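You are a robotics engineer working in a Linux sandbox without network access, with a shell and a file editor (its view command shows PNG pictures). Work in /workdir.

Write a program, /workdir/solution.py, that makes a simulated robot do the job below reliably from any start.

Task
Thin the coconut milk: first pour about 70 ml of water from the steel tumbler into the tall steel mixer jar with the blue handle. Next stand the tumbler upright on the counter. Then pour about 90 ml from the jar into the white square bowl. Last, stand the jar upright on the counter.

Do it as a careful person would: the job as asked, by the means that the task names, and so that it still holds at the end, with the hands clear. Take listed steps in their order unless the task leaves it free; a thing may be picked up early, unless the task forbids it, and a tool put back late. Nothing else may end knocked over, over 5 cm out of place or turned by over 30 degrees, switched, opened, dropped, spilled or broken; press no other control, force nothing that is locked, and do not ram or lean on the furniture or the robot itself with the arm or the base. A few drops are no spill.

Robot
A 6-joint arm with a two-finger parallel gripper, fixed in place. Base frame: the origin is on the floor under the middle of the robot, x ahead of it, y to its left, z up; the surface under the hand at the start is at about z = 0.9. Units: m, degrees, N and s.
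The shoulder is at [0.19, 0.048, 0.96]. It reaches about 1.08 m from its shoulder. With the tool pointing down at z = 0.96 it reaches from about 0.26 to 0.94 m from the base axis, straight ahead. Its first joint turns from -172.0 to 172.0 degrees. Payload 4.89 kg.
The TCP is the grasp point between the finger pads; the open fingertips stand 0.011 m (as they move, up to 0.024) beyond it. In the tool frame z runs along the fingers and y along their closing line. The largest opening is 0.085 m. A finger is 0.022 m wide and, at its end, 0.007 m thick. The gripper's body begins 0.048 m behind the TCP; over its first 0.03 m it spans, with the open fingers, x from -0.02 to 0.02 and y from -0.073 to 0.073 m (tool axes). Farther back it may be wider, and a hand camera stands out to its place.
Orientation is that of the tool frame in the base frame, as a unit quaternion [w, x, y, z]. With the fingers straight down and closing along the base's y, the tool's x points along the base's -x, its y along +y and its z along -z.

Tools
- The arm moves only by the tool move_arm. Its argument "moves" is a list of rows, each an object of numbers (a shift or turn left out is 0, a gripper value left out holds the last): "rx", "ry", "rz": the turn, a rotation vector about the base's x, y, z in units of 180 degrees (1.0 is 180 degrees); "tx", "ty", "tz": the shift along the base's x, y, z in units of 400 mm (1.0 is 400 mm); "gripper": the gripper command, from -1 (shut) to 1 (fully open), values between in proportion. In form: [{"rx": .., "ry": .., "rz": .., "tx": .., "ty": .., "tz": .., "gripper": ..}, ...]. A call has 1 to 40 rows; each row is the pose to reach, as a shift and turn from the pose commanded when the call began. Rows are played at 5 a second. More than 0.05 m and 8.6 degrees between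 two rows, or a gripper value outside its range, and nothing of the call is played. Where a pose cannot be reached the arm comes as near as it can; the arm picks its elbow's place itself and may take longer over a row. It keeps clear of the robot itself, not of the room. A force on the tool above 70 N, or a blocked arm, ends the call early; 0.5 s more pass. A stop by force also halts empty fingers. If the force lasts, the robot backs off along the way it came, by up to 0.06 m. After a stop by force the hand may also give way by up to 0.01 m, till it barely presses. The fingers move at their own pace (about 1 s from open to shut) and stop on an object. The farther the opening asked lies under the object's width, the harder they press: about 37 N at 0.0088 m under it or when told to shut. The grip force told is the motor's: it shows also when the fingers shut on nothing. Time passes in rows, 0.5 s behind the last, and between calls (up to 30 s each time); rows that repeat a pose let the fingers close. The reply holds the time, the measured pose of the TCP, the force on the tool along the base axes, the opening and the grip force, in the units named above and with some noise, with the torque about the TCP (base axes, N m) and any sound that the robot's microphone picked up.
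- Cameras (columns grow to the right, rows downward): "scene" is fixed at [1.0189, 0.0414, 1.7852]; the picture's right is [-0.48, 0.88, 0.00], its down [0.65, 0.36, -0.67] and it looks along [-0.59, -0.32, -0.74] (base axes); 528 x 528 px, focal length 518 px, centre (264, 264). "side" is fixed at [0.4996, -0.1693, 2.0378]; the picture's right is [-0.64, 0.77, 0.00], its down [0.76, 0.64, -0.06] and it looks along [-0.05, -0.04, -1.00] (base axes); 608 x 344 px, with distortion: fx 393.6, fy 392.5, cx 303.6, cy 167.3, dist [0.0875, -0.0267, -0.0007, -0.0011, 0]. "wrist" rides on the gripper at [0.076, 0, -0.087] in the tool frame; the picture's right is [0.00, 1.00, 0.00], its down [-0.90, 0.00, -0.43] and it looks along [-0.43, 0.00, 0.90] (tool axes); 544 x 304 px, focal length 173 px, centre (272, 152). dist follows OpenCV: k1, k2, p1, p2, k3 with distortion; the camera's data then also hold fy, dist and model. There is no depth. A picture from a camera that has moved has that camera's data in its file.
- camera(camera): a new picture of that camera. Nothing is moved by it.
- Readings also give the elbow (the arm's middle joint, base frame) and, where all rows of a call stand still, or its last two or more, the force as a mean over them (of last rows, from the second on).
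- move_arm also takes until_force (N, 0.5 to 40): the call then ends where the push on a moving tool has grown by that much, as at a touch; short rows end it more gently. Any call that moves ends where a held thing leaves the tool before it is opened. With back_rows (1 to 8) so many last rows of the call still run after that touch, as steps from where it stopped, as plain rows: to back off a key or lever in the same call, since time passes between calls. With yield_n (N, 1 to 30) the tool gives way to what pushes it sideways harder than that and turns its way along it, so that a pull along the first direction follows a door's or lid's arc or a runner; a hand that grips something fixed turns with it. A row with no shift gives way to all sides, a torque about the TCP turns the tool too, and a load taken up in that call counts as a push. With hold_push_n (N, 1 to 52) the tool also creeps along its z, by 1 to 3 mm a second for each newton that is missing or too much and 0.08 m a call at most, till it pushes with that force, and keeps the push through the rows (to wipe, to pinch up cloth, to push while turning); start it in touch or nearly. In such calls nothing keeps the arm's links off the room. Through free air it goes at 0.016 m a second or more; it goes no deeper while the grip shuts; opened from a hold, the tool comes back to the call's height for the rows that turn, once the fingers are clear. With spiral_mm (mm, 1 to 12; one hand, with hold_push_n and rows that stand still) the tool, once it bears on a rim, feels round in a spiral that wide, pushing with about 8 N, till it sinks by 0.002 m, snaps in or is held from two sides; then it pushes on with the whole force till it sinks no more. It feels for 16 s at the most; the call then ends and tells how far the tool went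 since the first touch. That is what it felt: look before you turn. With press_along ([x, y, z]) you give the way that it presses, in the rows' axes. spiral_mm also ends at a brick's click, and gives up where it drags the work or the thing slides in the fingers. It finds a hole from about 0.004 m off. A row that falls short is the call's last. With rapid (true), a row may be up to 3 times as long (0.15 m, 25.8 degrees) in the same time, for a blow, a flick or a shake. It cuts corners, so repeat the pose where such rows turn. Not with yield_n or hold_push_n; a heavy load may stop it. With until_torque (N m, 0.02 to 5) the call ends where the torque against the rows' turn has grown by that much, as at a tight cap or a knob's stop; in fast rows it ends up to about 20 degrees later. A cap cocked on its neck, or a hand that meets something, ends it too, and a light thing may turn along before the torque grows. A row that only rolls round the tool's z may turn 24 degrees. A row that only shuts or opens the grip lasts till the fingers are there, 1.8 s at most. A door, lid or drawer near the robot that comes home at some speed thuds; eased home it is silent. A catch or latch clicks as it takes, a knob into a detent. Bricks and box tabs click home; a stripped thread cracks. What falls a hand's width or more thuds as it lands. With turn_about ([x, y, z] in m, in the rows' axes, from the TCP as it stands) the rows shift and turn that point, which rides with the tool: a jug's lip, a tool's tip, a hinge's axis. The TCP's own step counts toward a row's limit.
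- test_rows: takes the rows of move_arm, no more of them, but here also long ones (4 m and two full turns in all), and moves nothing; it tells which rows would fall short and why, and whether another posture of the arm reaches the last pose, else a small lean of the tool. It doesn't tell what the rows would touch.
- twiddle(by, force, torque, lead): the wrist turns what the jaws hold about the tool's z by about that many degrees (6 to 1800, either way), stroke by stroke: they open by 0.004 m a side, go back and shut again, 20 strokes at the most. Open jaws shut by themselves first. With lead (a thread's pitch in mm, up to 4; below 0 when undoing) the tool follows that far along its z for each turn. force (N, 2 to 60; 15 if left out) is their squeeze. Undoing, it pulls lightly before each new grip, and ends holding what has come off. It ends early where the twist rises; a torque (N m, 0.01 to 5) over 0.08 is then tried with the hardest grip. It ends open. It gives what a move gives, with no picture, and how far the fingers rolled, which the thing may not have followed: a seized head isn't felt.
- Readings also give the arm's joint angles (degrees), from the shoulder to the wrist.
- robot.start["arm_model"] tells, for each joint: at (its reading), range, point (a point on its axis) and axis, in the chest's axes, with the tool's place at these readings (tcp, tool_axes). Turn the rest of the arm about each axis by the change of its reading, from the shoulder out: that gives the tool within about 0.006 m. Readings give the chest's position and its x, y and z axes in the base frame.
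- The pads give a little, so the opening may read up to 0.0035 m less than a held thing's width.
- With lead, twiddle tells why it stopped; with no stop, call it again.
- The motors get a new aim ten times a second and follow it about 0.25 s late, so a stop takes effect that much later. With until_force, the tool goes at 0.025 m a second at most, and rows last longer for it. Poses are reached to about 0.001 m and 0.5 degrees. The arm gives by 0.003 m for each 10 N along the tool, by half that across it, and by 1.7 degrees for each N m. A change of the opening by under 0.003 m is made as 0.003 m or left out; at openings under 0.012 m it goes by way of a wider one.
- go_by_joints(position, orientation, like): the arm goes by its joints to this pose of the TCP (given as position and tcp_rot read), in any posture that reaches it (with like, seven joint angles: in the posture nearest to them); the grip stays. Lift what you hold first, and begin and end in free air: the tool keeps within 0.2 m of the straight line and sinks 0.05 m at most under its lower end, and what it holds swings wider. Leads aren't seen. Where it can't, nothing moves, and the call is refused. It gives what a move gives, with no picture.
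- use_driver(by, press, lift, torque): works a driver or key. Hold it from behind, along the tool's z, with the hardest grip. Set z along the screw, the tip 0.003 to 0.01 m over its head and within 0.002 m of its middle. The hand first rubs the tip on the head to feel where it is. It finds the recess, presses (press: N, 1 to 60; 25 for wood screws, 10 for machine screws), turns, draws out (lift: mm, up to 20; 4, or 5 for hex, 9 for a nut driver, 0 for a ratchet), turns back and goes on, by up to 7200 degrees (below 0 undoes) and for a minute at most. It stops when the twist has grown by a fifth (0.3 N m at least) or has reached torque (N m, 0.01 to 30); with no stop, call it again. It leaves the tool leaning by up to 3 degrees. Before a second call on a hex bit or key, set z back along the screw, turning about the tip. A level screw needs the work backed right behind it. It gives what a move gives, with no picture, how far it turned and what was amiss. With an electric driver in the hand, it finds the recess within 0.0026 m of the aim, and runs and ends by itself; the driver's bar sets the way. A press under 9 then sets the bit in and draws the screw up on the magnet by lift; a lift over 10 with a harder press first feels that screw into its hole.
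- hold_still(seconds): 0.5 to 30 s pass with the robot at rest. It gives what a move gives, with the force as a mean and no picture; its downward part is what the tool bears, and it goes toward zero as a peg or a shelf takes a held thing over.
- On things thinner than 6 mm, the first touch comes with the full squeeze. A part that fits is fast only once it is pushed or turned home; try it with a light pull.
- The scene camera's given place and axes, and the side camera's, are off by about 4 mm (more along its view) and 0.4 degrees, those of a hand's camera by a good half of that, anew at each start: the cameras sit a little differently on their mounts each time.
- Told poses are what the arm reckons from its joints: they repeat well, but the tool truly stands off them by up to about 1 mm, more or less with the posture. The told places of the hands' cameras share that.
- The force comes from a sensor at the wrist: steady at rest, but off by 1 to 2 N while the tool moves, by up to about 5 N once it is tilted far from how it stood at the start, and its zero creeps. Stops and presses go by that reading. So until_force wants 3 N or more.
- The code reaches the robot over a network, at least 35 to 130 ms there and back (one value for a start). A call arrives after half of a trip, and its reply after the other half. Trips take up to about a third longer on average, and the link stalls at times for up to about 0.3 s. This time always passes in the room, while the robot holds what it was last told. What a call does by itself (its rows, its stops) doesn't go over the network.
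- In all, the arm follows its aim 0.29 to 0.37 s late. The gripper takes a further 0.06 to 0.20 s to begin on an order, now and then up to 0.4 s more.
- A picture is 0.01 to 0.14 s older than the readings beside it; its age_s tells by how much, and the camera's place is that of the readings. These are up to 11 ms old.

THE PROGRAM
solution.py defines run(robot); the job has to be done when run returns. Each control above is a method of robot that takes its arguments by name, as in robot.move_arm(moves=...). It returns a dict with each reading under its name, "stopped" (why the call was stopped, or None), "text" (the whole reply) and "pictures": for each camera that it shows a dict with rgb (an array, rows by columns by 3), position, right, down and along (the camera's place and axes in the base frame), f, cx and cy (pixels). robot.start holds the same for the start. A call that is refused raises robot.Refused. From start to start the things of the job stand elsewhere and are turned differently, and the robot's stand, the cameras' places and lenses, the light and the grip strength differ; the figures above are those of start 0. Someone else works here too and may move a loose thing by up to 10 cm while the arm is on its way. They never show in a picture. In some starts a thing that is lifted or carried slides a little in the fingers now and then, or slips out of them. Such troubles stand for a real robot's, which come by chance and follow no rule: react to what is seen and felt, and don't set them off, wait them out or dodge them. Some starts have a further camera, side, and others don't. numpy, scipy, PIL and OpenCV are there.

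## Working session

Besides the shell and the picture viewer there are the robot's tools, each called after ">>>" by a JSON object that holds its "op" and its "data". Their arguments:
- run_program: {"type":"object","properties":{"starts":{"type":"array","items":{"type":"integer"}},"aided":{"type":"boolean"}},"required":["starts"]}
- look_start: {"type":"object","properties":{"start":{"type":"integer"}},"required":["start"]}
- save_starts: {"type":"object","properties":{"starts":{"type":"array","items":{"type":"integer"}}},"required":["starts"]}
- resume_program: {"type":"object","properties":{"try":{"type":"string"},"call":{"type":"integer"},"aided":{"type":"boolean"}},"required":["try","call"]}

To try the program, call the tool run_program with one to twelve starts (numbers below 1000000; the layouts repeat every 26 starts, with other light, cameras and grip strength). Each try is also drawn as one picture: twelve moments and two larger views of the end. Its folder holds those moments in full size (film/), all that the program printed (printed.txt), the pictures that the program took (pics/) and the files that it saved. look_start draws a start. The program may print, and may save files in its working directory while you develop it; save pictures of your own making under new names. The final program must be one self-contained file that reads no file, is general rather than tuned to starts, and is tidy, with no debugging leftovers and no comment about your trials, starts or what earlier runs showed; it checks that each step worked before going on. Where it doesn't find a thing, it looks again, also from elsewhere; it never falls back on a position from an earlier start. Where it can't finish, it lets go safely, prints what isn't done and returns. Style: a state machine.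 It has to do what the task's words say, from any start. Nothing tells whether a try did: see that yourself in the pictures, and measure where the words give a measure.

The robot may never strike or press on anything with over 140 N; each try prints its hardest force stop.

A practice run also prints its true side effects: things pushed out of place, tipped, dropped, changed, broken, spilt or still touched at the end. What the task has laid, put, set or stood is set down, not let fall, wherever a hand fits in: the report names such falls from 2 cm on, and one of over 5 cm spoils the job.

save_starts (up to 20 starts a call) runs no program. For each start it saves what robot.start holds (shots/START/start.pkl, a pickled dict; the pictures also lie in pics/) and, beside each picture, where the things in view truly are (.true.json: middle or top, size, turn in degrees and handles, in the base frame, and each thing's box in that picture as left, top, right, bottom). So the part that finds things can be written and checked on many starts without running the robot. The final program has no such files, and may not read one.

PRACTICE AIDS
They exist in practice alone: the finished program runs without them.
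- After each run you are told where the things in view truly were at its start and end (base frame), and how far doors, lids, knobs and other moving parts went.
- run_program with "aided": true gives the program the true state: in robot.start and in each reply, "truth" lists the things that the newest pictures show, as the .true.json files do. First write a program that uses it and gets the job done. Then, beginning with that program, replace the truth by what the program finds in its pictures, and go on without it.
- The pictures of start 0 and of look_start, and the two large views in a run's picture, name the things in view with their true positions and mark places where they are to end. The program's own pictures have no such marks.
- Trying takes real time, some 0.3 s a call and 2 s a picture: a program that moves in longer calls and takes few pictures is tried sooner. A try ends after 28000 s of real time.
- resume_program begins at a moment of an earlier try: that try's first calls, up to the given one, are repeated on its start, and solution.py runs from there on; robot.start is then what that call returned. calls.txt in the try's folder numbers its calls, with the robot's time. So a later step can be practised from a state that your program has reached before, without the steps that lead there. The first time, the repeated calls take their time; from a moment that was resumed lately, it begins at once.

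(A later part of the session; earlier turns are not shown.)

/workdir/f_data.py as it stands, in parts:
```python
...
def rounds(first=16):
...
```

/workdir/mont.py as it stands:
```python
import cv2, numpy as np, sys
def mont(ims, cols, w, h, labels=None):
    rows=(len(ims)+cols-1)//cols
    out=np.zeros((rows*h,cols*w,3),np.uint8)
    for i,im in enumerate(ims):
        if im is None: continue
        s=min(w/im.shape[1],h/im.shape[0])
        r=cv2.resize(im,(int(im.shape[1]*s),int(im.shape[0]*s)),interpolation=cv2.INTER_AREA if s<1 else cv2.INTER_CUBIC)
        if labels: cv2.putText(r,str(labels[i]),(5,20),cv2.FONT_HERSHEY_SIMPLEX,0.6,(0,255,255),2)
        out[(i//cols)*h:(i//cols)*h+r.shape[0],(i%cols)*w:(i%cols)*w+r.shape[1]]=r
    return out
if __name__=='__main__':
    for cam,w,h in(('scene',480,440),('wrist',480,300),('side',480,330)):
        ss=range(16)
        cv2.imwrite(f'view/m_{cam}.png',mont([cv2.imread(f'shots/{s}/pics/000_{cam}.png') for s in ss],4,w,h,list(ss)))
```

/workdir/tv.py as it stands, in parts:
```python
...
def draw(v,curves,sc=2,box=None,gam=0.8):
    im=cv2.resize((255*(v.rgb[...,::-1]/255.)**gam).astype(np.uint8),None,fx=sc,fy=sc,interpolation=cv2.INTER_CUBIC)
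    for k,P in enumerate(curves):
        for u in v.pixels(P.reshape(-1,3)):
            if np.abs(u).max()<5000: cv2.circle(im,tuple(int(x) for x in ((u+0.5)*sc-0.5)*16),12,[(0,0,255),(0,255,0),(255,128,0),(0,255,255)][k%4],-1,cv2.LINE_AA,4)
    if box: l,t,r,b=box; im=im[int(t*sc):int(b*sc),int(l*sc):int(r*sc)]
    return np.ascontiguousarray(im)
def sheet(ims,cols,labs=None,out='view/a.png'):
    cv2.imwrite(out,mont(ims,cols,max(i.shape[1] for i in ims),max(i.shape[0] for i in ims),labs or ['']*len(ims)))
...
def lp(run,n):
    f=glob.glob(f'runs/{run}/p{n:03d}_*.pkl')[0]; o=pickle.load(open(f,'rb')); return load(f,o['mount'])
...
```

```bash
cd /workdir && sed -n 800,1180p main.py
```

```text
    def stages(self, peak):
        """Rows of tilts for each stage of a round: up to the peak in steps, and briskly back."""
        onset = self.source.brimming_tilt(self.content)
        rest = self.source.brimming_tilt(self.content - self.missing()) - self.source.cutoff
        ends = [self.tilt] + [onset + share * (peak - onset) for share in (0.1, 0.6, 1)] + [rest]
        return [a + (b - a) * self.RAMP for a, b in zip(ends, ends[1:])]

    def outflow(self, stages):
        """What the stages let out, with the pauses that follow them."""
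        held = [np.pad(tilts, (0, pause), "edge") for tilts, pause in zip(stages, (8, 8, 3, 3))]
        return self.source.outflow(self.content, np.concatenate(held))

    def schedule(self):
        """The stages that let out what is missing."""
        wanted = self.missing() + (0 if self.rounds else self.source.film)
        peaks = self.source.brimming_tilt(self.content - wanted - np.linspace(0, 80, 12))
        outflows = [self.outflow(self.stages(peak)) for peak in peaks]
        return self.stages(np.interp(wanted, outflows, peaks))


class Job:
    """The state machine. Each state does one step, checks it, and gives the next state."""
    MOST_SETBACKS = 8
    MOST_ROUNDS = 4
    MOVED = 0.02

    def __init__(self, robot):
        self.arm, self.eyes = Arm(robot), Eyes(robot)
        self.resting_pose = self.arm.pose
        self.tumbler, self.jar, self.bowl = self.vessels = Tumbler(), Jar(), Bowl()
        self.pours = [Pour(self.tumbler, self.jar, 70), Pour(self.jar, self.bowl, 90)]
        self.at_source = False
        self.setbacks = 0

    @property
    def pour(self):
        return self.pours[0]

    def run(self):
        state = self.survey
        while state:
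            try:
                state = state()
            except Trouble as trouble:
                print(f"Setback in '{state.__name__}': {trouble}.")
                self.setbacks += 1
                state = self.recover if self.setbacks <= self.MOST_SETBACKS + 3 else self.give_up

    # -- helpers

    def obstacles(self, but=None):
        """The vessels, and the crowded back of the counter beyond the bowl."""
        known = [vessel for vessel in self.vessels if vessel.pose is not None]
        found = [part for vessel in known if vessel is not but for part in vessel.obstacles()]
        if self.bowl in known:
            found.append((self.bowl.pose[0, 3] + 10.1, self.bowl.pose[1, 3], COUNTER + 0.15, 10))
        return found

    def outward(self, vessel):
        return bearing(place_of(vessel.pose) - self.arm.SHOULDER)

    def go_to(self, pose):
        """Takes the empty hand to a pose, if need be by way of its resting pose."""
        for route in ([pose], [self.resting_pose, pose]):
            if all(self.arm.travel(goal, self.obstacles()) for goal in route):
                return
        raise Trouble("there is no clear way for the arm")

    def look_down_on(self, spot, height, choice=0):
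        """Takes the wrist camera above a spot. Later choices look from other sides."""
        now, options = self.arm.joints(self.arm.pose), []
        for azimuth, slant in itertools.product(np.arange(0, 360, 15) * DEG, (0, 20 * DEG)):
            camera = spot + height * (Z - np.tan(slant) * heading(azimuth))
            pose = frame(camera) @ pointing(azimuth, 78 * DEG - slant) @ frame(-Eyes.CAMERA)
            way = np.abs(self.arm.joints(pose) - now).max()
            options.append((way + 6 * slant + self.arm.strain(pose[None], self.obstacles()), pose))
        options = sorted((option for option in options if option[0] < np.inf), key=lambda o: o[0])
        if not options:
            return None
        self.go_to(options[min(6 * choice, len(options) - 1)][1])
        return self.eyes.view()

    def confirm(self, vessel, choice=0):
        """Looks at a vessel from close above. Gives the view, or None where it is not there."""
        for _ in range(3):
            height = 0.22 if vessel is self.jar else 0.2
            view = self.look_down_on(place_of(vessel.pose), height, choice)
            moved = self.eyes.sight(vessel, view) if view else None
            if moved is None:
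                return None
            if moved < self.MOVED:
                vessel.inspected = vessel is not self.jar or vessel.find_handle(view)
                return view if vessel.inspected else None
        return None

    def find(self, vessel):
        """Looks for a vessel where it is thought to be, then from elsewhere all over the counter."""
        view = vessel.pose is not None and (self.confirm(vessel) or self.confirm(vessel, 1))
        if view:
            return view
        for azimuth in (-25, -55, 5, 35):
            spot = self.arm.SHOULDER + 0.55 * heading(azimuth * DEG)
            views = [self.look_down_on(spot, 0.45)] + self.eyes.fixed_views()
            for _, pose in self.eyes.search(vessel, list(filter(None, views)), COUNTER_AREA)[:2]:
                vessel.pose = pose
                view = self.confirm(vessel)
                if view:
                    return view
        vessel.pose = None
        self.setbacks += 3
        raise Trouble(f"the {vessel.name} is nowhere seen standing upright")

    def holding(self):
        low, high = self.pour.source.gaps
        return low < self.arm.reading["finger_gap"] < high and self.arm.reading["finger_force"] > 5

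    def see_grip(self):
        """Sees how the source sits in the fingers. Gives the view and the source's pose, or None."""
        pour = self.pour
        if not self.holding():
            raise Trouble(f"the {pour.source.name} is not in the fingers")
        for _ in range(2):
            view = self.eyes.view()
            merit, pose = best_of(view.follow(pour.source, self.arm.pose, grip)
                                  for grip in (pour.grip, pour.planned_grip))
            if merit > Eyes.SURE_IN_HAND:
                pour.grip = between(pose, self.arm.pose)
                return view, pose
        return None

    def check_grip(self):
        seen = self.see_grip()
        if not seen:
            raise Trouble(f"the {self.pour.source.name} is not seen in the fingers")
        return seen

    def check_firm_grip(self):
        view, pose = self.check_grip()
        distance, angle = apart(self.pour.planned_grip, self.pour.grip)
        if distance > 0.013 or angle > 12 * DEG:
            raise Trouble(f"the {self.pour.source.name} has slid in the fingers")
        return view, pose

    def sag(self):
        """By how much the source's tilt stays behind the one that the tool should give it."""
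        pour = self.pour
        _, pose = self.eyes.view().follow(pour.source, self.arm.pose, pour.grip)
        return pour.tilt - np.arccos(pose[2, 2])

    def doubt_target(self):
        """Has the target looked for again, unless that has already found it in this place."""
        pour, place = self.pour, place_of(self.pour.target.pose)
        if spread_out(place - pour.doubted_place) > self.MOVED:
            pour.doubted_place = place
            raise Trouble(f"the {pour.target.name} is not seen where it was")

    def tilt_to(self, tilt):
        pour, start = self.pour, self.pour.tilt
        if tilt or start:
            self.arm.sweep(lambda t: pour.tilted(start + t * (tilt - start)), 0.018, 3.5 * DEG, 15)
            pour.tilt = tilt

    def gauge(self, low, high):
        """Reads what the held source contains, or None where its shoreline does not show."""
        amounts = np.arange(max(low, 5), high, 0.5)
        for _ in range(3):
            self.arm.wait(2)
            seen = [self.check_grip() for _ in range(3)]
            supports = np.array([view.shore_support(self.pour.source, pose, amounts)
                                 for view, pose in seen])
            readings = amounts[supports.argmax(1)]
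            if np.ptp(readings) < 2 + 0.012 * readings.mean():
                break
        return float(np.median(readings)) if supports.max(1).mean() > 0.15 else None

    # -- states

    def survey(self):
        for vessel in self.vessels:
            places = self.eyes.search(vessel, self.eyes.first.values(), COUNTER_AREA)
            vessel.pose = places[0][1] if places else None
        return self.inspect

    def inspect(self):
        for vessel in (self.pour.target, self.pour.source):
            if not vessel.inspected:
                self.find(vessel)
        return self.plan

    def plan(self):
        """Picks the grip and the direction of the pour. The source keeps to the open part of the
        counter, which lies toward the robot and the tumbler."""
        pour, options = self.pour, []
        obstacles = self.obstacles(but=pour.source)
        side = np.sign(self.outward(pour.target) - self.outward(self.tumbler))
        for grip, yaw, cost in pour.source.grips(self.outward(pour.source)):
            for aside in side * pour.source.asides:
                swing = (self.outward(pour.target) + aside - yaw) % (2 * np.pi)
                for turn in (swing, swing - 2 * np.pi):
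                    pour.grip, pour.yaw, pour.azimuth = grip, yaw, yaw + turn
                    strain = self.arm.strain(pour.course(), obstacles, pour.source.opening)
                    detour = 0.05 * abs(turn) + max(abs(aside) - 60 * DEG, 0)
                    options.append((cost + strain + detour, grip, yaw, yaw + turn))
        cost, pour.grip, pour.yaw, pour.azimuth = min(options, key=lambda option: option[0])
        if cost == np.inf:
            raise Trouble(f"the arm cannot bring the {pour.source.name} to the {pour.target.name}")
        pour.planned_grip, pour.tilt = pour.grip, 0.0
        return self.reach

    def reach(self):
        """Closes in on the source, looking again at every station."""
        pour, source = self.pour, self.pour.source
        self.go_to(pour.standoffs()[0])
        self.arm.set_fingers(source.opening)
        for station in range(len(source.standoffs) + 1):
            if station:
                self.at_source = True
                self.arm.glide((pour.standoffs() + [pour.home() @ pour.grip])[station])
            moved = self.eyes.sight(source, self.eyes.view(), station == len(source.standoffs))
            if moved is None or moved > self.MOVED:
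                raise Trouble(f"the {source.name} is no longer where it was")
        if moved > 0.002:
            self.arm.glide(pour.home() @ pour.grip)
        return self.grasp

    def grasp(self):
        self.eyes.sightings.pop(self.pour.source, None)
        self.arm.set_fingers(-1.0)
        if not self.holding():
            self.arm.wait(0.5)
        if not self.holding():
            raise Trouble(f"the fingers missed the {self.pour.source.name}")
        return self.lift

    def lift(self):
        rise = self.pour.carrying(0)[2, 3] - self.arm.pose[2, 3]
        self.arm.glide(self.pour.carrying(0), stride=rise / 9)
        self.check_firm_grip()
        return self.carry

    def carry(self):
        pour = self.pour
        pour.carried = True
        self.arm.sweep(pour.carrying, 0.03, 6 * DEG)
        self.check_firm_grip()
        if self.eyes.shows_elsewhere(pour.target):
            self.doubt_target()
        return self.measure if pour.content is None else self.aim

    def measure(self):
        """Reads what the source holds, and so how much has left it."""
        pour, source = self.pour, self.pour.source
        self.tilt_to(source.gauge_tilt)
        span = (pour.full - 1.8 * pour.wanted, pour.full + 15) if pour.full else source.fills
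        left = self.gauge(*span) or pour.content
        if left is None:
            raise Trouble(f"no liquid is seen in the {source.name}")
        pour.full, pour.content = pour.full or left, pour.content or left
        pour.poured = pour.full - left - source.film if pour.rounds else 0.0
        done = pour.enough(source.gauge_error) or pour.rounds >= self.MOST_ROUNDS
        return self.bring_back if done else self.aim

    def aim(self):
        """Tilts till the liquid is near the lip, and makes sure that the target is below."""
        pour = self.pour
        brink = pour.source.brimming_tilt(pour.content) - 7 * DEG
        self.tilt_to(brink)
        view, pose = self.check_firm_grip()
        if view.misses(pour.target, pour.source, pose):
            self.doubt_target()
        self.tilt_to(brink)
        return self.tip

    def tip(self):
        """One round of pouring, which is cut short where the source turns in the fingers."""
        pour = self.pour
        *early, last, back = stages = pour.schedule()
        left = pour.content - pour.outflow(stages)
        pour.content, pour.rounds = None, pour.rounds + 1
        for tilts in early:
            self.arm.play(pour.tilted(tilts))
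            pour.tilt = tilts[-1]
            sag = self.sag()
            if abs(sag) > 2.5 * DEG:
                return self.measure
        allowance = 0.6 * sag * Pour.RAMP
        self.arm.play(pour.tilted(last + allowance))
        self.arm.play(pour.tilted(back + allowance[::-1]))
        pour.tilt, pour.content = back[-1], left
        return self.measure

    def bring_back(self):
        pour = self.pour
        self.tilt_to(0.0)
        if pour.carried:
            t = np.linspace(0, 1, 50)
            distance, angle = apart(pour.carrying(t), self.arm.pose)
            start = t[np.argmin(distance + 0.1 * angle)]
            self.arm.sweep(lambda s: pour.carrying(start * (1 - s)), 0.03, 6 * DEG)
            pour.carried = False
        return self.set_down

    def set_down(self):
        pour = self.pour
        seen = self.see_grip()
        height = np.clip(seen[1][2, 3] - pour.source.top, 0.002, 0.012) if seen else 0.05
        self.arm.glide(frame(height * Z) @ pour.home() @ pour.grip)
        if not self.arm.feel_down(height + 0.02, pour.source.landing_force):
            raise Trouble(f"the {pour.source.name} did not meet the counter")
        return self.release

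    def release(self):
        source = self.pour.source
        self.arm.set_fingers(source.opening)
        start = self.arm.pose
        for back, up in reversed(source.standoffs):
            self.arm.glide(frame(up * Z) @ start @ frame(-back * Z))
        self.at_source = self.pour.carried = False
        return self.check_standing

    def check_standing(self):
        pour = self.pour
        moved = self.eyes.sight(pour.source, self.eyes.view())
        if moved is None or moved > self.MOVED:
            self.find(pour.source)
        pour.source.inspected = False
        return self.check_bowl if pour.target is self.bowl and pour.rounds else self.review

    def check_bowl(self):
        pour, bowl = self.pour, self.bowl
        bowl.content = pour.poured
        view = self.confirm(bowl) or self.confirm(bowl, 1)
        if view:
            amounts = np.arange(0, 250, 0.5)
            supports = view.shore_support(bowl, view.pinpoint(bowl, bowl.pose)[1], amounts)
            if supports.max() > 0.3:
                bowl.content = 0.75 * amounts[supports.argmax()] + 0.25 * pour.poured
                pour.full += bowl.content - pour.poured
                pour.poured = bowl.content
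        return self.review

    def review(self):
        pour = self.pour
        if not pour.enough():
            spent = pour.rounds >= self.MOST_ROUNDS or self.setbacks > self.MOST_SETBACKS
            return self.give_up if spent else self.inspect
        print(f"Poured about {pour.poured:.0f} ml from the {pour.source.name} into the "
              f"{pour.target.name}; the {pour.source.name} stands upright.")
        self.pours.pop(0)
        return self.inspect if self.pours else self.retire

    def retire(self):
        self.go_to(self.resting_pose)

    def recover(self):
        """Puts down what is held, and has everything looked at afresh."""
        if not self.pours:
            return None
        for vessel in self.vessels:
            vessel.inspected = False
        if self.at_source and self.holding():
            if self.pour.carried:
                tilt = self.pour.tilt_at(self.arm.pose)
                self.pour.tilt = tilt if tilt > 10 * DEG else 0.0
            return self.bring_back
        if self.at_source:
            return self.release
        return self.inspect if self.setbacks <= self.MOST_SETBACKS else self.give_up

    def give_up(self):
        for pour in self.pours:
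            print(f"Not done: {pour.wanted} ml from the {pour.source.name} into the "
                  f"{pour.target.name} (about {pour.poured:.0f} ml are poured).")


def run(robot):
    Job(robot).run()
```

```bash
cd /workdir && cat f_data.py f_fit.py t_amounts.py; cat dev/hooks.py; cat build.py; ls runs runs/030* | head -60
```

```text
import glob,re,sys,pickle
import numpy as np
def rounds(first=16):
  R=[]
  for f in sorted(glob.glob('runs/0*/log.txt')):
    run=f.split('/')[1]
    if int(run[:3])<first: continue
    calls=[(float(l.split()[1]),l.split()[3]) for l in open(f'runs/{run}/calls.txt') if len(l.split())>3 and l.split()[2]=='s']
    cur=None; water=0; mine=[]
    for l in open(f):
        m=re.search(r'schedule content (\S+) missing (\S+) from (\S+) brim (\S+) \[(.*)\]',l)
        if m:
            t=float(l.split()[0]); C=float(m.group(1))
            cur=dict(run=run,name='jar' if C>280 else 'tumbler',C=C,M=float(m.group(2)),ends=[float(m.group(3))]+[float(x) for x in m.group(5).split()],t=[c[0] for c in calls if c[0]>t+.05 and c[1]=='move_arm'][:4],tilts=[],pics=[aimn],water=water,force=force,aim=aim); R.append(cur); mine.append(cur)
        m=re.search(r'(tip|aim) +#(\d+) follow sup (\S+) d \[.*?\] \[ *(\S+) +(\S+) .*tilt (\S+) gap \S+ (\S+)',l)
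        if m and m.group(1)=='aim':
            if int(m.group(2))!=locals().get('aimn') or True: aimn=int(m.group(2)); force=float(m.group(7)); aim=float(m.group(6))
        elif m and cur: cur['tilts'].append(float(m.group(6))); cur['pics'].append(int(m.group(2)))
        m=re.search(r'(measure|check_amount) +done.*full (\S+) .*poured (\S+)',l)
        if m and cur and 'gauge' not in cur:
            cur['gauge']=float(m.group(3)); cur['left']=float(m.group(2))-float(m.group(3))
            if cur['name']=='tumbler': water=cur['gauge']
        m=re.search(r'shore bowl (\S+)',l)
        if m and cur: cur['bowl']=float(m.group(1))+(9.4 if run<'029' else 0)
  return R
if __name__=='__main__':
    for r in rounds():
        if r['name']=='jar': print(r['run'].ljust(12),r['C'],r['water'],r['ends'],np.diff(r['t']).round(1),r['tilts'],r.get('gauge'),r.get('bowl'))
from f_data import *
from main import *
from scipy.optimize import least_squares
np.set_printoptions(precision=3,suppress=True,linewidth=200)
R=[r for r in rounds() if r['name']=='jar']; J=Jar()
TG=np.arange(50,76,0.25); CAP={m:J.amount(TG*DEG,m-J.mouth*np.sin(TG*DEG)) for m in (0,0.001)}
def series(r,trust):
    e=np.array(r['ends']); o=np.array(r['tilts'])-e[1:3]; al=-0.6*o[1] if r['run']>'020' else 0
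    e=e+np.array([0,trust*o[0],trust*o[1],trust*o[1]+al,trust*o[1]]); t=np.arange(r['t'][0]-2,r['t'][3],0.05); y=np.full(len(t),e[0])
    for k in range(4): y+=(e[k+1]-e[k])*ease((t-(r['t'][k]-1.9))/1.4)
    return y
def flow(C,y,m,k,p):
    cap=np.interp(y,TG,CAP[0]+(CAP[.001]-CAP[0])*m); left=C
    for c in cap: left-=0.05*k*(max(left-c,0)/50)**p
    return C-left
def resid(x,p,show=False):
    m,lk,trust,w=x; out=[]; last=None
    for r in R:
        if r['run']!=last:
            done=0; C=445+r['water']; last=r['run']; base=0
            if r['run']>'018': C+=w*(r['C']-C)
        done+=flow(C-done,series(r,trust),m,np.exp(lk),p)
        if 'bowl' in r:
            out.append(r['bowl']-done)
            if show: print(r['run'].ljust(12),'M %.0f got %.0f pred %.0f  err %+.0f'%(r['M'],r['bowl']-base,done-base,out[-1]),r['force'])
            done=base=r['bowl']
    return np.array(out)
if __name__=='__main__':
    print(resid([-.7,np.log(.011*2500),1,1],2).std())
    for p in (1,1.5,2,2.5):
        s=least_squares(resid,[-1,3,.7,.5],args=(p,),loss='soft_l1',f_scale=8,diff_step=1e-3); print(p,s.x,np.exp(s.x[1]),s.fun.std(),s.cost)
        if p==2: x=s.x
    resid(x,2,True)
import glob,re,sys
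for f in sorted(glob.glob('runs/0*/log.txt')):
    run=f.split('/')[1]
    if int(run[:3])<int(sys.argv[1]): continue
    out=[];on=False
    for l in open(f):
        m=re.search(r'schedule content (\S+) missing (\S+) from \S+ brim (\S+) \[(.*)\]',l)
        if m:
            on=float(m.group(1))>280
            if on: out.append('\n     C%s M%s aim[%s] [%s]'%(m.group(1),m.group(2),aim,' '.join(m.group(4).split()[:3])))
        m=re.search(r'(tip|aim) +#\d+ follow sup (\S+) d \[.*?\] \[ *(\S+) +(\S+) .*gap \S+ (\S+)',l)
        if m and m.group(1)=='aim' and l.split()[2]==globals().get('lastn'): pass
        elif m and m.group(1)=='aim': lastn=l.split()[2]; aim='%s %s %sN'%(m.group(3),m.group(4),m.group(5))
        elif m and on: out.append('sag %s'%m.group(4))
        m=re.search(r'(measure|check_amount) +done.*poured (\S+)',l)
        if m and on: out.append('-> %s'%m.group(2))
        m=re.search(r'shore bowl (\S+)',l)
        if m: out.append('BOWL %.0f'%(float(m.group(1))+(9.4 if int(run[:3])<29 else 0)))
    if out: print(run,*out)


# ================================================================ DEV HOOKS
import pickle, time
np.set_printoptions(precision=4, suppress=True, linewidth=200)
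CAL = __CAL__
LOG = []
G = {"n": 0, "state": "start", "job": None}


def log(*a):
    j = G["job"]
    with open("log.txt", "a") as f:
        f.write("%6.1f %-14s " % (j.arm.reading["time_s"] if j else 0, G["state"]) + " ".join(str(x) for x in a) + "\n")


def wrap(cls, name):
    def deco(fn):
        orig = getattr(cls, name)
        def w(*a, **k):
            return fn(orig, *a, **k)
        w.__name__ = name
        setattr(cls, name, w)
    return deco


@wrap(Eyes, "view")
def _(orig, s, camera="wrist"):
    o = s.robot.camera(camera=camera)
    j = G["job"]
    G["n"] += 1
    p = j.pours[0] if j.pours else None
    o.update(reading={k: v for k, v in j.arm.reading.items() if k != "pictures"}, tool=j.arm.pose, mount=s.mount,
             vessels={v.name: v.pose for v in j.vessels},
             pour=p and {k: (v.name if isinstance(v, Vessel) else v) for k, v in vars(p).items()})
    pickle.dump(o, open("p%03d_%s_%s.pkl" % (G["n"], G["state"], camera), "wb"))
    picture = o["pictures"][camera]
    v = View(picture, s.mount) if camera == "wrist" else View(picture)
    v.n = G["n"]
    return v


@wrap(Eyes, "sight")
def _(orig, s, vessel, view, *a):
    r = orig(s, vessel, view, *a)
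    sup = view.pinpoint(vessel, vessel.pose)[0]
    log("#%d sight" % view.n, vessel.name, "moved", r and round(r * 1e3, 1), "sup %.2f" % sup, place_of(vessel.pose), "mount", 1e3 * place_of(s.mount), turn_of(s.mount) / DEG)
    return r


@wrap(View, "follow")
def _(orig, s, vessel, tool, grip):
    sup, p = orig(s, vessel, tool, grip)
    d = between(tool @ np.linalg.inv(grip), p)
    r = G["job"].arm.reading
    log("#%d follow sup %.2f" % (s.n, sup), "d", (1e3 * place_of(d)).round(1), (turn_of(d) / DEG).round(2), "tilt %.2f" % (np.arccos(min(p[2, 2], 1)) / DEG), "gap", r["finger_gap"], r["finger_force"], "F", r["contact_force"])
    return sup, p


@wrap(View, "shore_support")
def _(orig, s, vessel, pose, amounts):
    r = orig(s, vessel, pose, amounts)
    log("#%d shore %s %.1f ml sup %.2f" % (s.n, vessel.name, amounts[r.argmax()], r.max()))
    return r


@wrap(View, "misses")
def _(orig, s, vessel, held, held_pose):
    rim = transform(vessel.pose, vessel.rim(96))
    behind = held.hides(s.eye_in(held_pose), transform(np.linalg.inv(held_pose), rim[:, 0]))
    free = s.shows(rim[:, 0]) & ~behind
    shifts = frame(np.mgrid[-8:9, -8:9, 0:1].reshape(3, -1).T / 1000)
    m = s.match(shifts, rim[free], 0.8) if free.any() else np.zeros(1)
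    log("#%d misses free %.2f sup %.2f" % (s.n, free.mean(), m.max()), place_of(shifts[m.argmax()]))
    return orig(s, vessel, held, held_pose)


@wrap(Eyes, "search")
def _(orig, s, vessel, views, area):
    r = orig(s, vessel, views, area)
    log("search", vessel.name, [(round(m, 2), place_of(p)[:2].round(3).tolist()) for m, p in r[:4]])
    return r


@wrap(Arm, "play")
def _(orig, s, poses, *a, **k):
    t0 = time.time()
    try:
        return orig(s, poses, *a, **k)
    finally:
        if time.time() - t0 > 30:
            log("SLOW call: %d rows, %.0f s" % (len(poses), time.time() - t0))
        if "sound" in s.reading["text"] or s.reading["stopped"] and "until_force" not in k:
            log("REPLY", s.reading["stopped"], [l for l in s.reading["text"].split("\n") if "sound" in l])


@wrap(Pour, "schedule")
def _(orig, s):
    t = orig(s)
    log("schedule content %.1f missing %.1f" % (s.content, s.missing()), "from %.1f brim %.1f" % (s.tilt / DEG, s.source.brimming_tilt(s.content) / DEG), (np.array(t)[:, -1] / DEG).round(2))
    return t


def weigh(j, tag, n):
    arm, src = j.arm, j.pour.source
    base, ws = arm.pose, []
    for k in range(n):
        arm.glide(frame((0.005 if src is j.tumbler else 0.011) * Z) @ base)
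        arm.wait(2)
        arm.wait(0.5)
        a = arm.reading["mean force"][2]
        arm.set_fingers(src.opening if src is j.tumbler else -0.6)
        arm.wait(0.5)
        b = arm.reading["mean force"][2]
        ws.append((b - a) / 9.81e-3)
        arm.glide(base)
        arm.set_fingers(-1.0)
    msg = "WEIGH %s %s %.1f +- %.1f g %s" % (src.name, tag, np.mean(ws), np.std(ws) / np.sqrt(max(n - 1, 1)), np.round(ws))
    print(msg)
    log(msg)


for _name in ("survey inspect plan reach grasp lift carry sound aim measure tip check_amount bring_back set_down release "
              "check_standing check_bowl review retire recover give_up").split():
    if hasattr(Job, _name):
        def _state(orig, s, _name=_name):
            G["state"], G["job"] = _name, s
            t0 = time.process_time()
            try:
                r = orig(s)
            except Trouble as e:
                log("TROUBLE", e)
                raise
            p = s.pours[0] if s.pours else None
            extra = ""
            if _name == "plan":
                extra = "az %.0f yaw %.0f" % (p.azimuth / DEG, p.yaw / DEG)
            if _name in ("sound", "measure", "tip", "check_bowl"):
                extra = "full %.1f model %.1f poured %.1f" % (p.full or 0, p.content or 0, p.poured)
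                if _name != "tip":
                    print(_name, p.source.name, extra)
            if _name == "set_down":
                extra = "landed dz %.1f F %s" % (1e3 * ((s.arm.pose @ np.linalg.inv(p.grip))[2, 3] - p.source.top), s.arm.reading["contact_force"])
            log("done cpu %.1f" % (time.process_time() - t0), extra)
            if CAL and (_name == "grasp" and p.source.name not in G or _name == "set_down" and p.rounds):
                G[p.source.name] = 1
                weigh(s, _name, CAL)
            return r
        wrap(Job, _name)(_state)
import sys
cal=sys.argv[1] if len(sys.argv)>1 else '0'
extra=''.join(open(f).read() for f in sys.argv[2:])
open('solution.py','w').write(open('main.py').read()+open('dev/hooks.py').read().replace('__CAL__',cal)+extra)
runs:
002_start0
003_start0
003_start1
004_start11
005_start11
006_start11
007_start11
008_start11
009_start11
010_start0
010_start11
010_start5
010_start9
012_start11
013_start0
013_start9
014_start1
014_start2
014_start3
014_start4
015_start3
016_start10
016_start6
016_start7
016_start8
017_start7
018_start12
018_start13
018_start14
018_start15
019_start0
019_start1
019_start2
019_start9
020_start1
020_start12
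020_start15
020_start9
021_start9
022_start12
022_start15
022_start5
022_start6
022_start8
023_start12
024_start12
025_start12
026_start12
027_start12
028_start12
029_start27
029_start29
029_start30
029_start31
029_start33
029_start38
029_start40
029_start41
030_start52
```

```bash
cd /workdir && python3 t_amounts.py 29; python3 f_data.py | tail -28; python3 f_fit.py
```

```text
029_start27 
     C515.0 M90.0 aim[0.78 -2.27 21.0N] [61.19 63.24 64.87] sag -0.09 sag 0.07 -> 89.0 BOWL 90
029_start29 
     C498.0 M90.0 aim[-1.04 -2.31 17.8N] [61.73 63.81 65.47] sag -0.76 sag -0.72 -> 48.0 
     C408.0 M42.0 aim[-0.14 -2.47 17.9N] [64.53 65.74 66.71] sag -2.05 sag -2.38 -> 75.0 BOWL 86
029_start30 
     C509.0 M90.0 aim[0.45 -2.1 22.1N] [61.38 63.44 65.08] sag 0.03 sag 0.1 -> 90.0 BOWL 93
029_start31 
     C517.0 M90.0 aim[0.27 -1.41 35.3N] [61.13 63.17 64.8] sag -0.12 sag -0.52 -> 93.0 BOWL 94
029_start33 
     C512.0 M90.0 aim[0.33 -1.62 35.0N] [61.29 63.34 64.98] sag -0.28 sag -0.06 -> 83.5 BOWL 79
029_start38 
     C510.0 M90.0 aim[-0.92 -1.82 32.4N] [61.35 63.4 65.05] sag 0.21 sag -0.26 -> 90.0 BOWL 86
029_start40 
     C515.5 M90.0 aim[-2.89 -1.66 24.9N] [61.18 63.22 64.85] sag 0.15 sag -0.34 -> 89.0 BOWL 92
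029_start41 
     C504.5 M90.0 aim[2.42 -2.68 19.3N] [61.53 63.59 65.24] sag 0.47 sag 0.02 -> 99.0 BOWL 108
030_start52 
     C512.5 M90.0 aim[0.29 -1.81 31.2N] [61.21 63.26 64.9] sag 0.11 sag 0. -> 86.0 BOWL 88
030_start54 
     C507.5 M90.0 aim[0.15 -1.71 40.7N] [61.37 63.43 65.07] sag 0.11 sag 0.12 -> 100.0 BOWL 102
030_start55 
     C515.5 M90.0 aim[-0.8 -1.75 29.5N] [61.12 63.16 64.8] sag -0.28 sag -0. -> 70.5 BOWL 73 
     C425.5 M17.6 aim[-0.94 -2.38 28.8N] [63.76 64.39 64.9] sag 0.18 sag 0. -> 113.5 BOWL 120
030_start57 
     C514.5 M90.0 aim[0.15 -1.71 43.3N] [61.15 63.2 64.83] sag 0.02 sag 0.27 -> 97.5 BOWL 101
030_start58 
     C507.0 M90.0 aim[-1.93 -1.51 28.7N] [61.39 63.45 65.09] sag -0.04 sag 0.03 -> 84.5 BOWL 90
030_start60 
     C514.0 M90.0 aim[0.06 -2. 38.4N] [61.17 63.21 64.85] sag 0.24 sag 0.1 -> 97.5 BOWL 94
030_start61 
     C508.5 M90.0 aim[-2.63 -1.74 28.8N] [61.34 63.4 65.04] sag 0.41 sag 0.4 -> 72.5 BOWL 76 
     C418.5 M15.2 aim[-2.41 -2.03 29.2N] [63.98 64.56 65.03] sag -0.36 sag 0.12 -> 112.0 BOWL 108
030_start62 
     C518.5 M90.0 aim[0.14 -0.57 34.0N] [61.02 63.06 64.69] sag -0.96 sag -0.72 -> 64.5 BOWL 64 
     C428.5 M26.2 aim[-0.18 -0.63 33.9N] [63.7 64.54 65.21] sag -0.49 sag -0.5 -> 113.0 BOWL 115
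030_start63 
     C516.5 M90.0 aim[0.27 -1.53 34.4N] [61.09 63.13 64.76] sag -0.27 sag -0.32 -> 100.5 BOWL 98
030_start64 
     C512.0 M90.0 aim[-0.56 -1.84 38.5N] [61.23 63.28 64.92] sag 0.16 sag 0.33 -> 88.5 BOWL 84
030_start65 
     C512.5 M90.0 aim[0.58 -1.96 27.4N] [61.21 63.26 64.9] sag -0.06 sag -0.16 -> 99.5 BOWL 100
030_start66 
     C517.5 M90.0 aim[-3.14 -2.23 27.7N] [61.06 63.1 64.73] sag 0.23 sag 0.37 -> 89.0 BOWL 85
021_start9   435.5 0 [56.3, 63.74, 65.98, 67.77, 59.43] [2.7 2.8 2.3] [63.47, 64.68] 82.0 90.9
022_start5   515.0 68.0 [53.7, 61.14, 63.23, 64.89, 56.65] [3.1 3.3 2.1] [60.74, 62.71] 92.0 88.9
022_start6   521.0 70.0 [53.5, 60.95, 63.03, 64.68, 56.45] [3.1 3.  2.1] [60.85, 63.04] 85.5 82.9
022_start8   513.5 69.5 [53.8, 61.19, 63.28, 64.94, 56.7] [3.1 3.  2.2] [61.28, 63.33] 86.0 92.9
029_start27  515.0 67.5 [53.8, 61.19, 63.24, 64.87, 56.71] [3.3 3.5 2.2] [61.1, 63.31] 89.0 89.5
029_start29  498.0 68.0 [54.3, 61.73, 63.81, 65.47, 57.28] [3.2 3.1 2.1] [60.97, 63.09] 48.0 None
029_start29  408.0 68.0 [57.3, 64.53, 65.74, 66.71, 58.75] [3.4 3.4 2.1] [62.48, 63.36] 75.0 86.0
029_start30  509.0 67.0 [54.0, 61.38, 63.44, 65.08, 56.91] [3.2 3.3 2.1] [61.41, 63.53] 90.0 93.0
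029_start31  517.0 71.5 [53.7, 61.13, 63.17, 64.8, 56.64] [2.8 3.3 2.1] [61.01, 62.65] 93.0 94.0
029_start33  512.0 67.5 [53.9, 61.29, 63.34, 64.98, 56.81] [3.4 3.2 2.1] [61.0, 63.28] 83.5 79.0
029_start38  510.0 69.0 [53.9, 61.35, 63.4, 65.05, 56.87] [4.  3.4 2.1] [61.56, 63.14] 90.0 86.5
029_start40  515.5 69.0 [53.8, 61.18, 63.22, 64.85, 56.69] [3.2 3.3 2.1] [61.33, 62.87] 89.0 92.0
029_start41  504.5 66.5 [54.1, 61.53, 63.59, 65.24, 57.06] [2.8 3.1 2.1] [62.0, 63.61] 99.0 108.0
030_start52  512.5 64.0 [53.8, 61.21, 63.26, 64.9, 56.73] [4.3 3.4 2.2] [61.33, 63.26] 86.0 87.5
030_start54  507.5 66.0 [54.0, 61.37, 63.43, 65.07, 56.9] [3.4 3.1 2.4] [61.48, 63.55] 100.0 102.5
030_start55  515.5 70.5 [53.7, 61.12, 63.16, 64.8, 56.63] [3.3 3.  2.2] [60.83, 63.16] 70.5 73.0
030_start55  425.5 70.5 [56.6, 63.76, 64.39, 64.9, 57.23] [3.2 3.3 2.2] [63.94, 64.39] 113.5 120.5
030_start57  514.5 71.5 [53.7, 61.15, 63.2, 64.83, 56.66] [3.9 3.1 2.2] [61.17, 63.46] 97.5 101.0
030_start58  507.0 69.0 [54.0, 61.39, 63.45, 65.09, 56.92] [3.3 3.4 2. ] [61.35, 63.48] 84.5 89.5
030_start60  514.0 69.0 [53.8, 61.17, 63.21, 64.85, 56.68] [3.8 3.4 2.1] [61.41, 63.31] 97.5 94.5
030_start61  508.5 67.5 [53.9, 61.34, 63.4, 65.04, 56.87] [3.2 3.3 2.1] [61.75, 63.8] 72.5 75.5
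030_start61  418.5 67.5 [56.9, 63.98, 64.56, 65.03, 57.39] [3.1 3.2 2.4] [63.63, 64.68] 112.0 108.5
030_start62  518.5 70.0 [53.6, 61.02, 63.06, 64.69, 56.53] [3.4 3.1 2.2] [60.06, 62.35] 64.5 63.5
030_start62  428.5 70.0 [56.5, 63.7, 64.54, 65.21, 57.42] [3.4 3.4 2.2] [63.21, 64.04] 113.0 115.0
030_start63  516.5 68.5 [53.7, 61.09, 63.13, 64.76, 56.6] [3.3 3.  2.1] [60.82, 62.81] 100.5 98.0
030_start64  512.0 65.5 [53.8, 61.23, 63.28, 64.92, 56.75] [3.3 3.4 2.1] [61.39, 63.61] 88.5 84.5
030_start65  512.5 68.0 [53.8, 61.21, 63.26, 64.9, 56.73] [3.5 3.5 2.2] [61.16, 63.1] 99.5 100.0
030_start66  517.5 73.5 [53.6, 61.06, 63.1, 64.73, 56.56] [3.4 3.1 2.2] [61.29, 63.46] 89.0 85.0
13.816127863323125
1 [-0.323  3.305  0.569  1.162] 27.252802421612923 13.468728692000454 1964.5229220532726
1.5 [-0.744  3.206  0.603  1.17 ] 24.683870352291976 13.606687016315014 1991.2025065693417
2 [-1.201  2.948  0.609  1.175] 19.0642131767138 13.795736111752364 2022.5080354085896
2.5 [-1.62   2.613  0.613  1.177] 13.643667457039315 13.97380517294387 2054.689667849427
016_start10  M 90 got 103 pred 106  err -3 18.2
016_start7   M 90 got 122 pred 114  err +8 34.0
016_start8   M 12 got 148 pred 142  err +6 36.9
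018_start12  M 90 got 92 pred 89  err +3 19.2
018_start13  M 90 got 90 pred 90  err +0 22.3
018_start14  M 90 got 89 pred 100  err -11 40.2
018_start15  M 90 got 94 pred 95  err -0 40.8
019_start0   M 90 got 110 pred 105  err +5 32.8
019_start1   M 90 got 95 pred 102  err -6 25.9
019_start2   M 90 got 106 pred 94  err +12 28.0
019_start9   M 28 got 123 pred 114  err +9 16.8
020_start1   M 90 got 108 pred 100  err +8 25.8
020_start1   M 81 got 106 pred 73  err +34 23.7
020_start12  M 90 got 111 pred 100  err +10 20.2
020_start12  M 76 got 100 pred 64  err +36 18.1
020_start15  M 90 got 103 pred 98  err +5 41.2
020_start15  M 84 got 105 pred 75  err +30 38.5
021_start9   M 90 got 91 pred 90  err +1 17.2
022_start5   M 90 got 89 pred 93  err -4 26.2
022_start6   M 90 got 83 pred 96  err -13 34.3
022_start8   M 90 got 93 pred 96  err -3 34.8
029_start27  M 90 got 90 pred 97  err -7 21.0
029_start29  M 42 got 86 pred 124  err -38 17.9
029_start30  M 90 got 93 pred 95  err -2 22.1
029_start31  M 90 got 94 pred 92  err +2 35.3
029_start33  M 90 got 79 pred 94  err -15 35.0
029_start38  M 90 got 86 pred 93  err -7 32.4
029_start40  M 90 got 92 pred 93  err -1 24.9
029_start41  M 90 got 108 pred 93  err +15 19.3
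030_start52  M 90 got 88 pred 95  err -7 31.2
030_start54  M 90 got 102 pred 96  err +7 40.7
030_start55  M 90 got 73 pred 94  err -21 29.5
030_start55  M 18 got 48 pred 39  err +8 28.8
030_start57  M 90 got 101 pred 95  err +6 43.3
030_start58  M 90 got 90 pred 91  err -1 28.7
030_start60  M 90 got 94 pred 94  err +1 38.4
030_start61  M 90 got 76 pred 95  err -19 28.8
030_start61  M 15 got 33 pred 34  err -1 29.2
030_start62  M 90 got 64 pred 91  err -28 34.0
030_start62  M 26 got 52 pred 54  err -3 33.9
030_start63  M 90 got 98 pred 91  err +7 34.4
030_start64  M 90 got 84 pred 95  err -11 38.5
030_start65  M 90 got 100 pred 94  err +6 27.4
030_start66  M 90 got 85 pred 96  err -11 27.7
```

```bash
cd /workdir && cat tv.py; ls runs/030_start55 | tr '\n' ' ' | cut -c1-2500; echo; grep -n "" runs/030_start55/log.txt | sed -n '/schedule content 515/,+14p' | cut -c1-200
```

```text
import sys,pickle,glob,time
from main import *
from mont import mont
np.set_printoptions(precision=4,suppress=True,linewidth=200)
def load(f,mount=np.eye(4)):
    f=sorted(glob.glob(f))[0]; o=pickle.load(open(f,'rb')); k,p=list(o['pictures'].items())[0]
    v=View(p,mount if k=='wrist' else np.eye(4)); v.o=o; v.name=f.split('/')[-1][:-4]; v.T={t['name']:t for t in o.get('truth',[])}; return v
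def tpose(T,v):
    t=T[dict(tumbler='steel tumbler',jar='mixer jar',bowl='square bowl')[v.name]]
    return v.standing((np.array(t['centre'])-(0.027*heading(t['yaw']*DEG) if v.name=='jar' else 0))[:2],t['yaw']*DEG)
def draw(v,curves,sc=2,box=None,gam=0.8):
    im=cv2.resize((255*(v.rgb[...,::-1]/255.)**gam).astype(np.uint8),None,fx=sc,fy=sc,interpolation=cv2.INTER_CUBIC)
    for k,P in enumerate(curves):
        for u in v.pixels(P.reshape(-1,3)):
            if np.abs(u).max()<5000: cv2.circle(im,tuple(int(x) for x in ((u+0.5)*sc-0.5)*16),12,[(0,0,255),(0,255,0),(255,128,0),(0,255,255)][k%4],-1,cv2.LINE_AA,4)
    if box: l,t,r,b=box; im=im[int(t*sc):int(b*sc),int(l*sc):int(r*sc)]
    return np.ascontiguousarray(im)
def sheet(ims,cols,labs=None,out='view/a.png'):
    cv2.imwrite(out,mont(ims,cols,max(i.shape[1] for i in ims),max(i.shape[0] for i in ims),labs or ['']*len(ims)))
def outl(v,ves,pose): return transform(pose,ves.outline(v.eye_in(pose))[:,0])
def lp(run,n):
    f=glob.glob(f'runs/{run}/p{n:03d}_*.pkl')[0]; o=pickle.load(open(f,'rb')); return load(f,o['mount'])
def held(v):
    p=v.o['pour']; ves=dict(tumbler=Tumbler,jar=Jar)[p['source']](); sup,pose=v.follow(ves,v.o['tool'],p['grip']); return ves,pose,sup
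def shoreline(v,ves,pose,ml):
    up=pose[2,:3]; lv=np.linspace(-ves.depth-0.01,0,300); h=np.interp(ml,ves.amount(np.arccos(min(up[2],1)),lv),lv)
    L,ok=ves.shore(up,np.array([h]),v.eye_in(pose)); return transform(pose,L[ok][::2,0])
calls.txt film film.png log.txt p001_inspect_wrist.pkl p002_inspect_wrist.pkl p003_reach_wrist.pkl p004_reach_wrist.pkl p005_reach_wrist.pkl p006_lift_wrist.pkl p007_carry_wrist.pkl p008_carry_scene.pkl p009_carry_side.pkl p010_measure_wrist.pkl p011_measure_wrist.pkl p012_measure_wrist.pkl p013_aim_wrist.pkl p014_tip_wrist.pkl p015_tip_wrist.pkl p016_measure_wrist.pkl p017_measure_wrist.pkl p018_measure_wrist.pkl p019_set_down_wrist.pkl p020_check_standing_wrist.pkl p021_inspect_wrist.pkl p022_reach_wrist.pkl p023_reach_wrist.pkl p024_lift_wrist.pkl p025_carry_wrist.pkl p026_carry_scene.pkl p027_carry_side.pkl p028_measure_wrist.pkl p029_measure_wrist.pkl p030_measure_wrist.pkl p031_aim_wrist.pkl p032_tip_wrist.pkl p033_tip_wrist.pkl p034_measure_wrist.pkl p035_measure_wrist.pkl p036_measure_wrist.pkl p037_set_down_wrist.pkl p038_check_standing_wrist.pkl p039_check_bowl_wrist.pkl p040_inspect_wrist.pkl p041_reach_wrist.pkl p042_reach_wrist.pkl p043_lift_wrist.pkl p044_carry_wrist.pkl p045_carry_scene.pkl p046_carry_side.pkl p047_aim_wrist.pkl p048_tip_wrist.pkl p049_tip_wrist.pkl p050_measure_wrist.pkl p051_measure_wrist.pkl p052_measure_wrist.pkl p053_set_down_wrist.pkl p054_check_standing_wrist.pkl p055_check_bowl_wrist.pkl pics printed.txt solution.py 

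90: 158.4 tip            schedule content 515.5 missing 90.0 from 53.7 brim 60.7 [61.12 63.16 64.8  56.63]
91: 160.6 tip            SLOW call: 7 rows, 66 s
92: 160.6 tip            #32 follow sup 0.49 d [-0.2  0.4  0.3] [ 0.   -0.28 -0.  ] tilt 60.83 gap 0.0041 28.6 F [-1.6, -1.1, -13.3]
93: 163.9 tip            SLOW call: 7 rows, 90 s
94: 163.9 tip            #33 follow sup 0.46 d [-0.5 -0.   0. ] [-0.07 -0.   -0.  ] tilt 63.16 gap 0.0041 28.9 F [-1.6, -0.5, -12.9]
95: 166.9 tip            SLOW call: 7 rows, 144 s
96: 169.1 tip            SLOW call: 7 rows, 111 s
97: 169.1 tip            done cpu 2.2 full 515.5 model 425.5 poured 0.0
98: 172.4 measure        SLOW call: 13 rows, 51 s
99: 178.4 measure        #34 follow sup 0.44 d [-0.7  0.8 -2.4] [-1.14  0.8  -0.33] tilt 1.39 gap 0.0041 28.3 F [0.5, -0.3, -11.3]
100: 178.4 measure        #34 follow sup 0.41 d [ 0.   5.7 -2.8] [-2.88  0.5  -0.33] tilt 1.26 gap 0.0041 28.3 F [0.5, -0.3, -11.3]
101: 178.4 measure        #35 follow sup 0.43 d [-0.  0.  0.] [-0.05  0.03 -0.  ] tilt 1.44 gap 0.0041 28.3 F [0.5, -0.3, -11.3]
102: 178.4 measure        #35 follow sup 0.41 d [ 0.2  5.8 -2.8] [-3.    0.57 -0.33] tilt 1.40 gap 0.0041 28.3 F [0.5, -0.3, -11.3]
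103: 178.4 measure        #36 follow sup 0.43 d [ 0.1 -0.  -0.1] [ 0.01 -0.02 -0.  ] tilt 1.42 gap 0.0041 28.3 F [0.5, -0.3, -11.3]
104: 178.4 measure        #36 follow sup 0.40 d [ 0.2  5.8 -2.8] [-3.    0.58 -0.33] tilt 1.41 gap 0.0041 28.3 F [0.5, -0.3, -11.3]
```

```bash
cd /workdir && cat > _a.py <<'E'
from tv import *
from f_data import rounds
ims=[];labs=[]
for r in rounds(30):
    if r['name']=='jar' and r['run'][-2:] in('55','57','62','54') and r['M']>80:
        for n in r['pics'][1:]:
            v=lp(r['run'],n); ims.append(draw(v,[],sc=2,box=(60,0,484,250))); labs.append('%s #%d got %s'%(r['run'],n,r.get('bowl')))
sheet(ims,2,labs)
E
python3 _a.py
```

```text
(no output)
```

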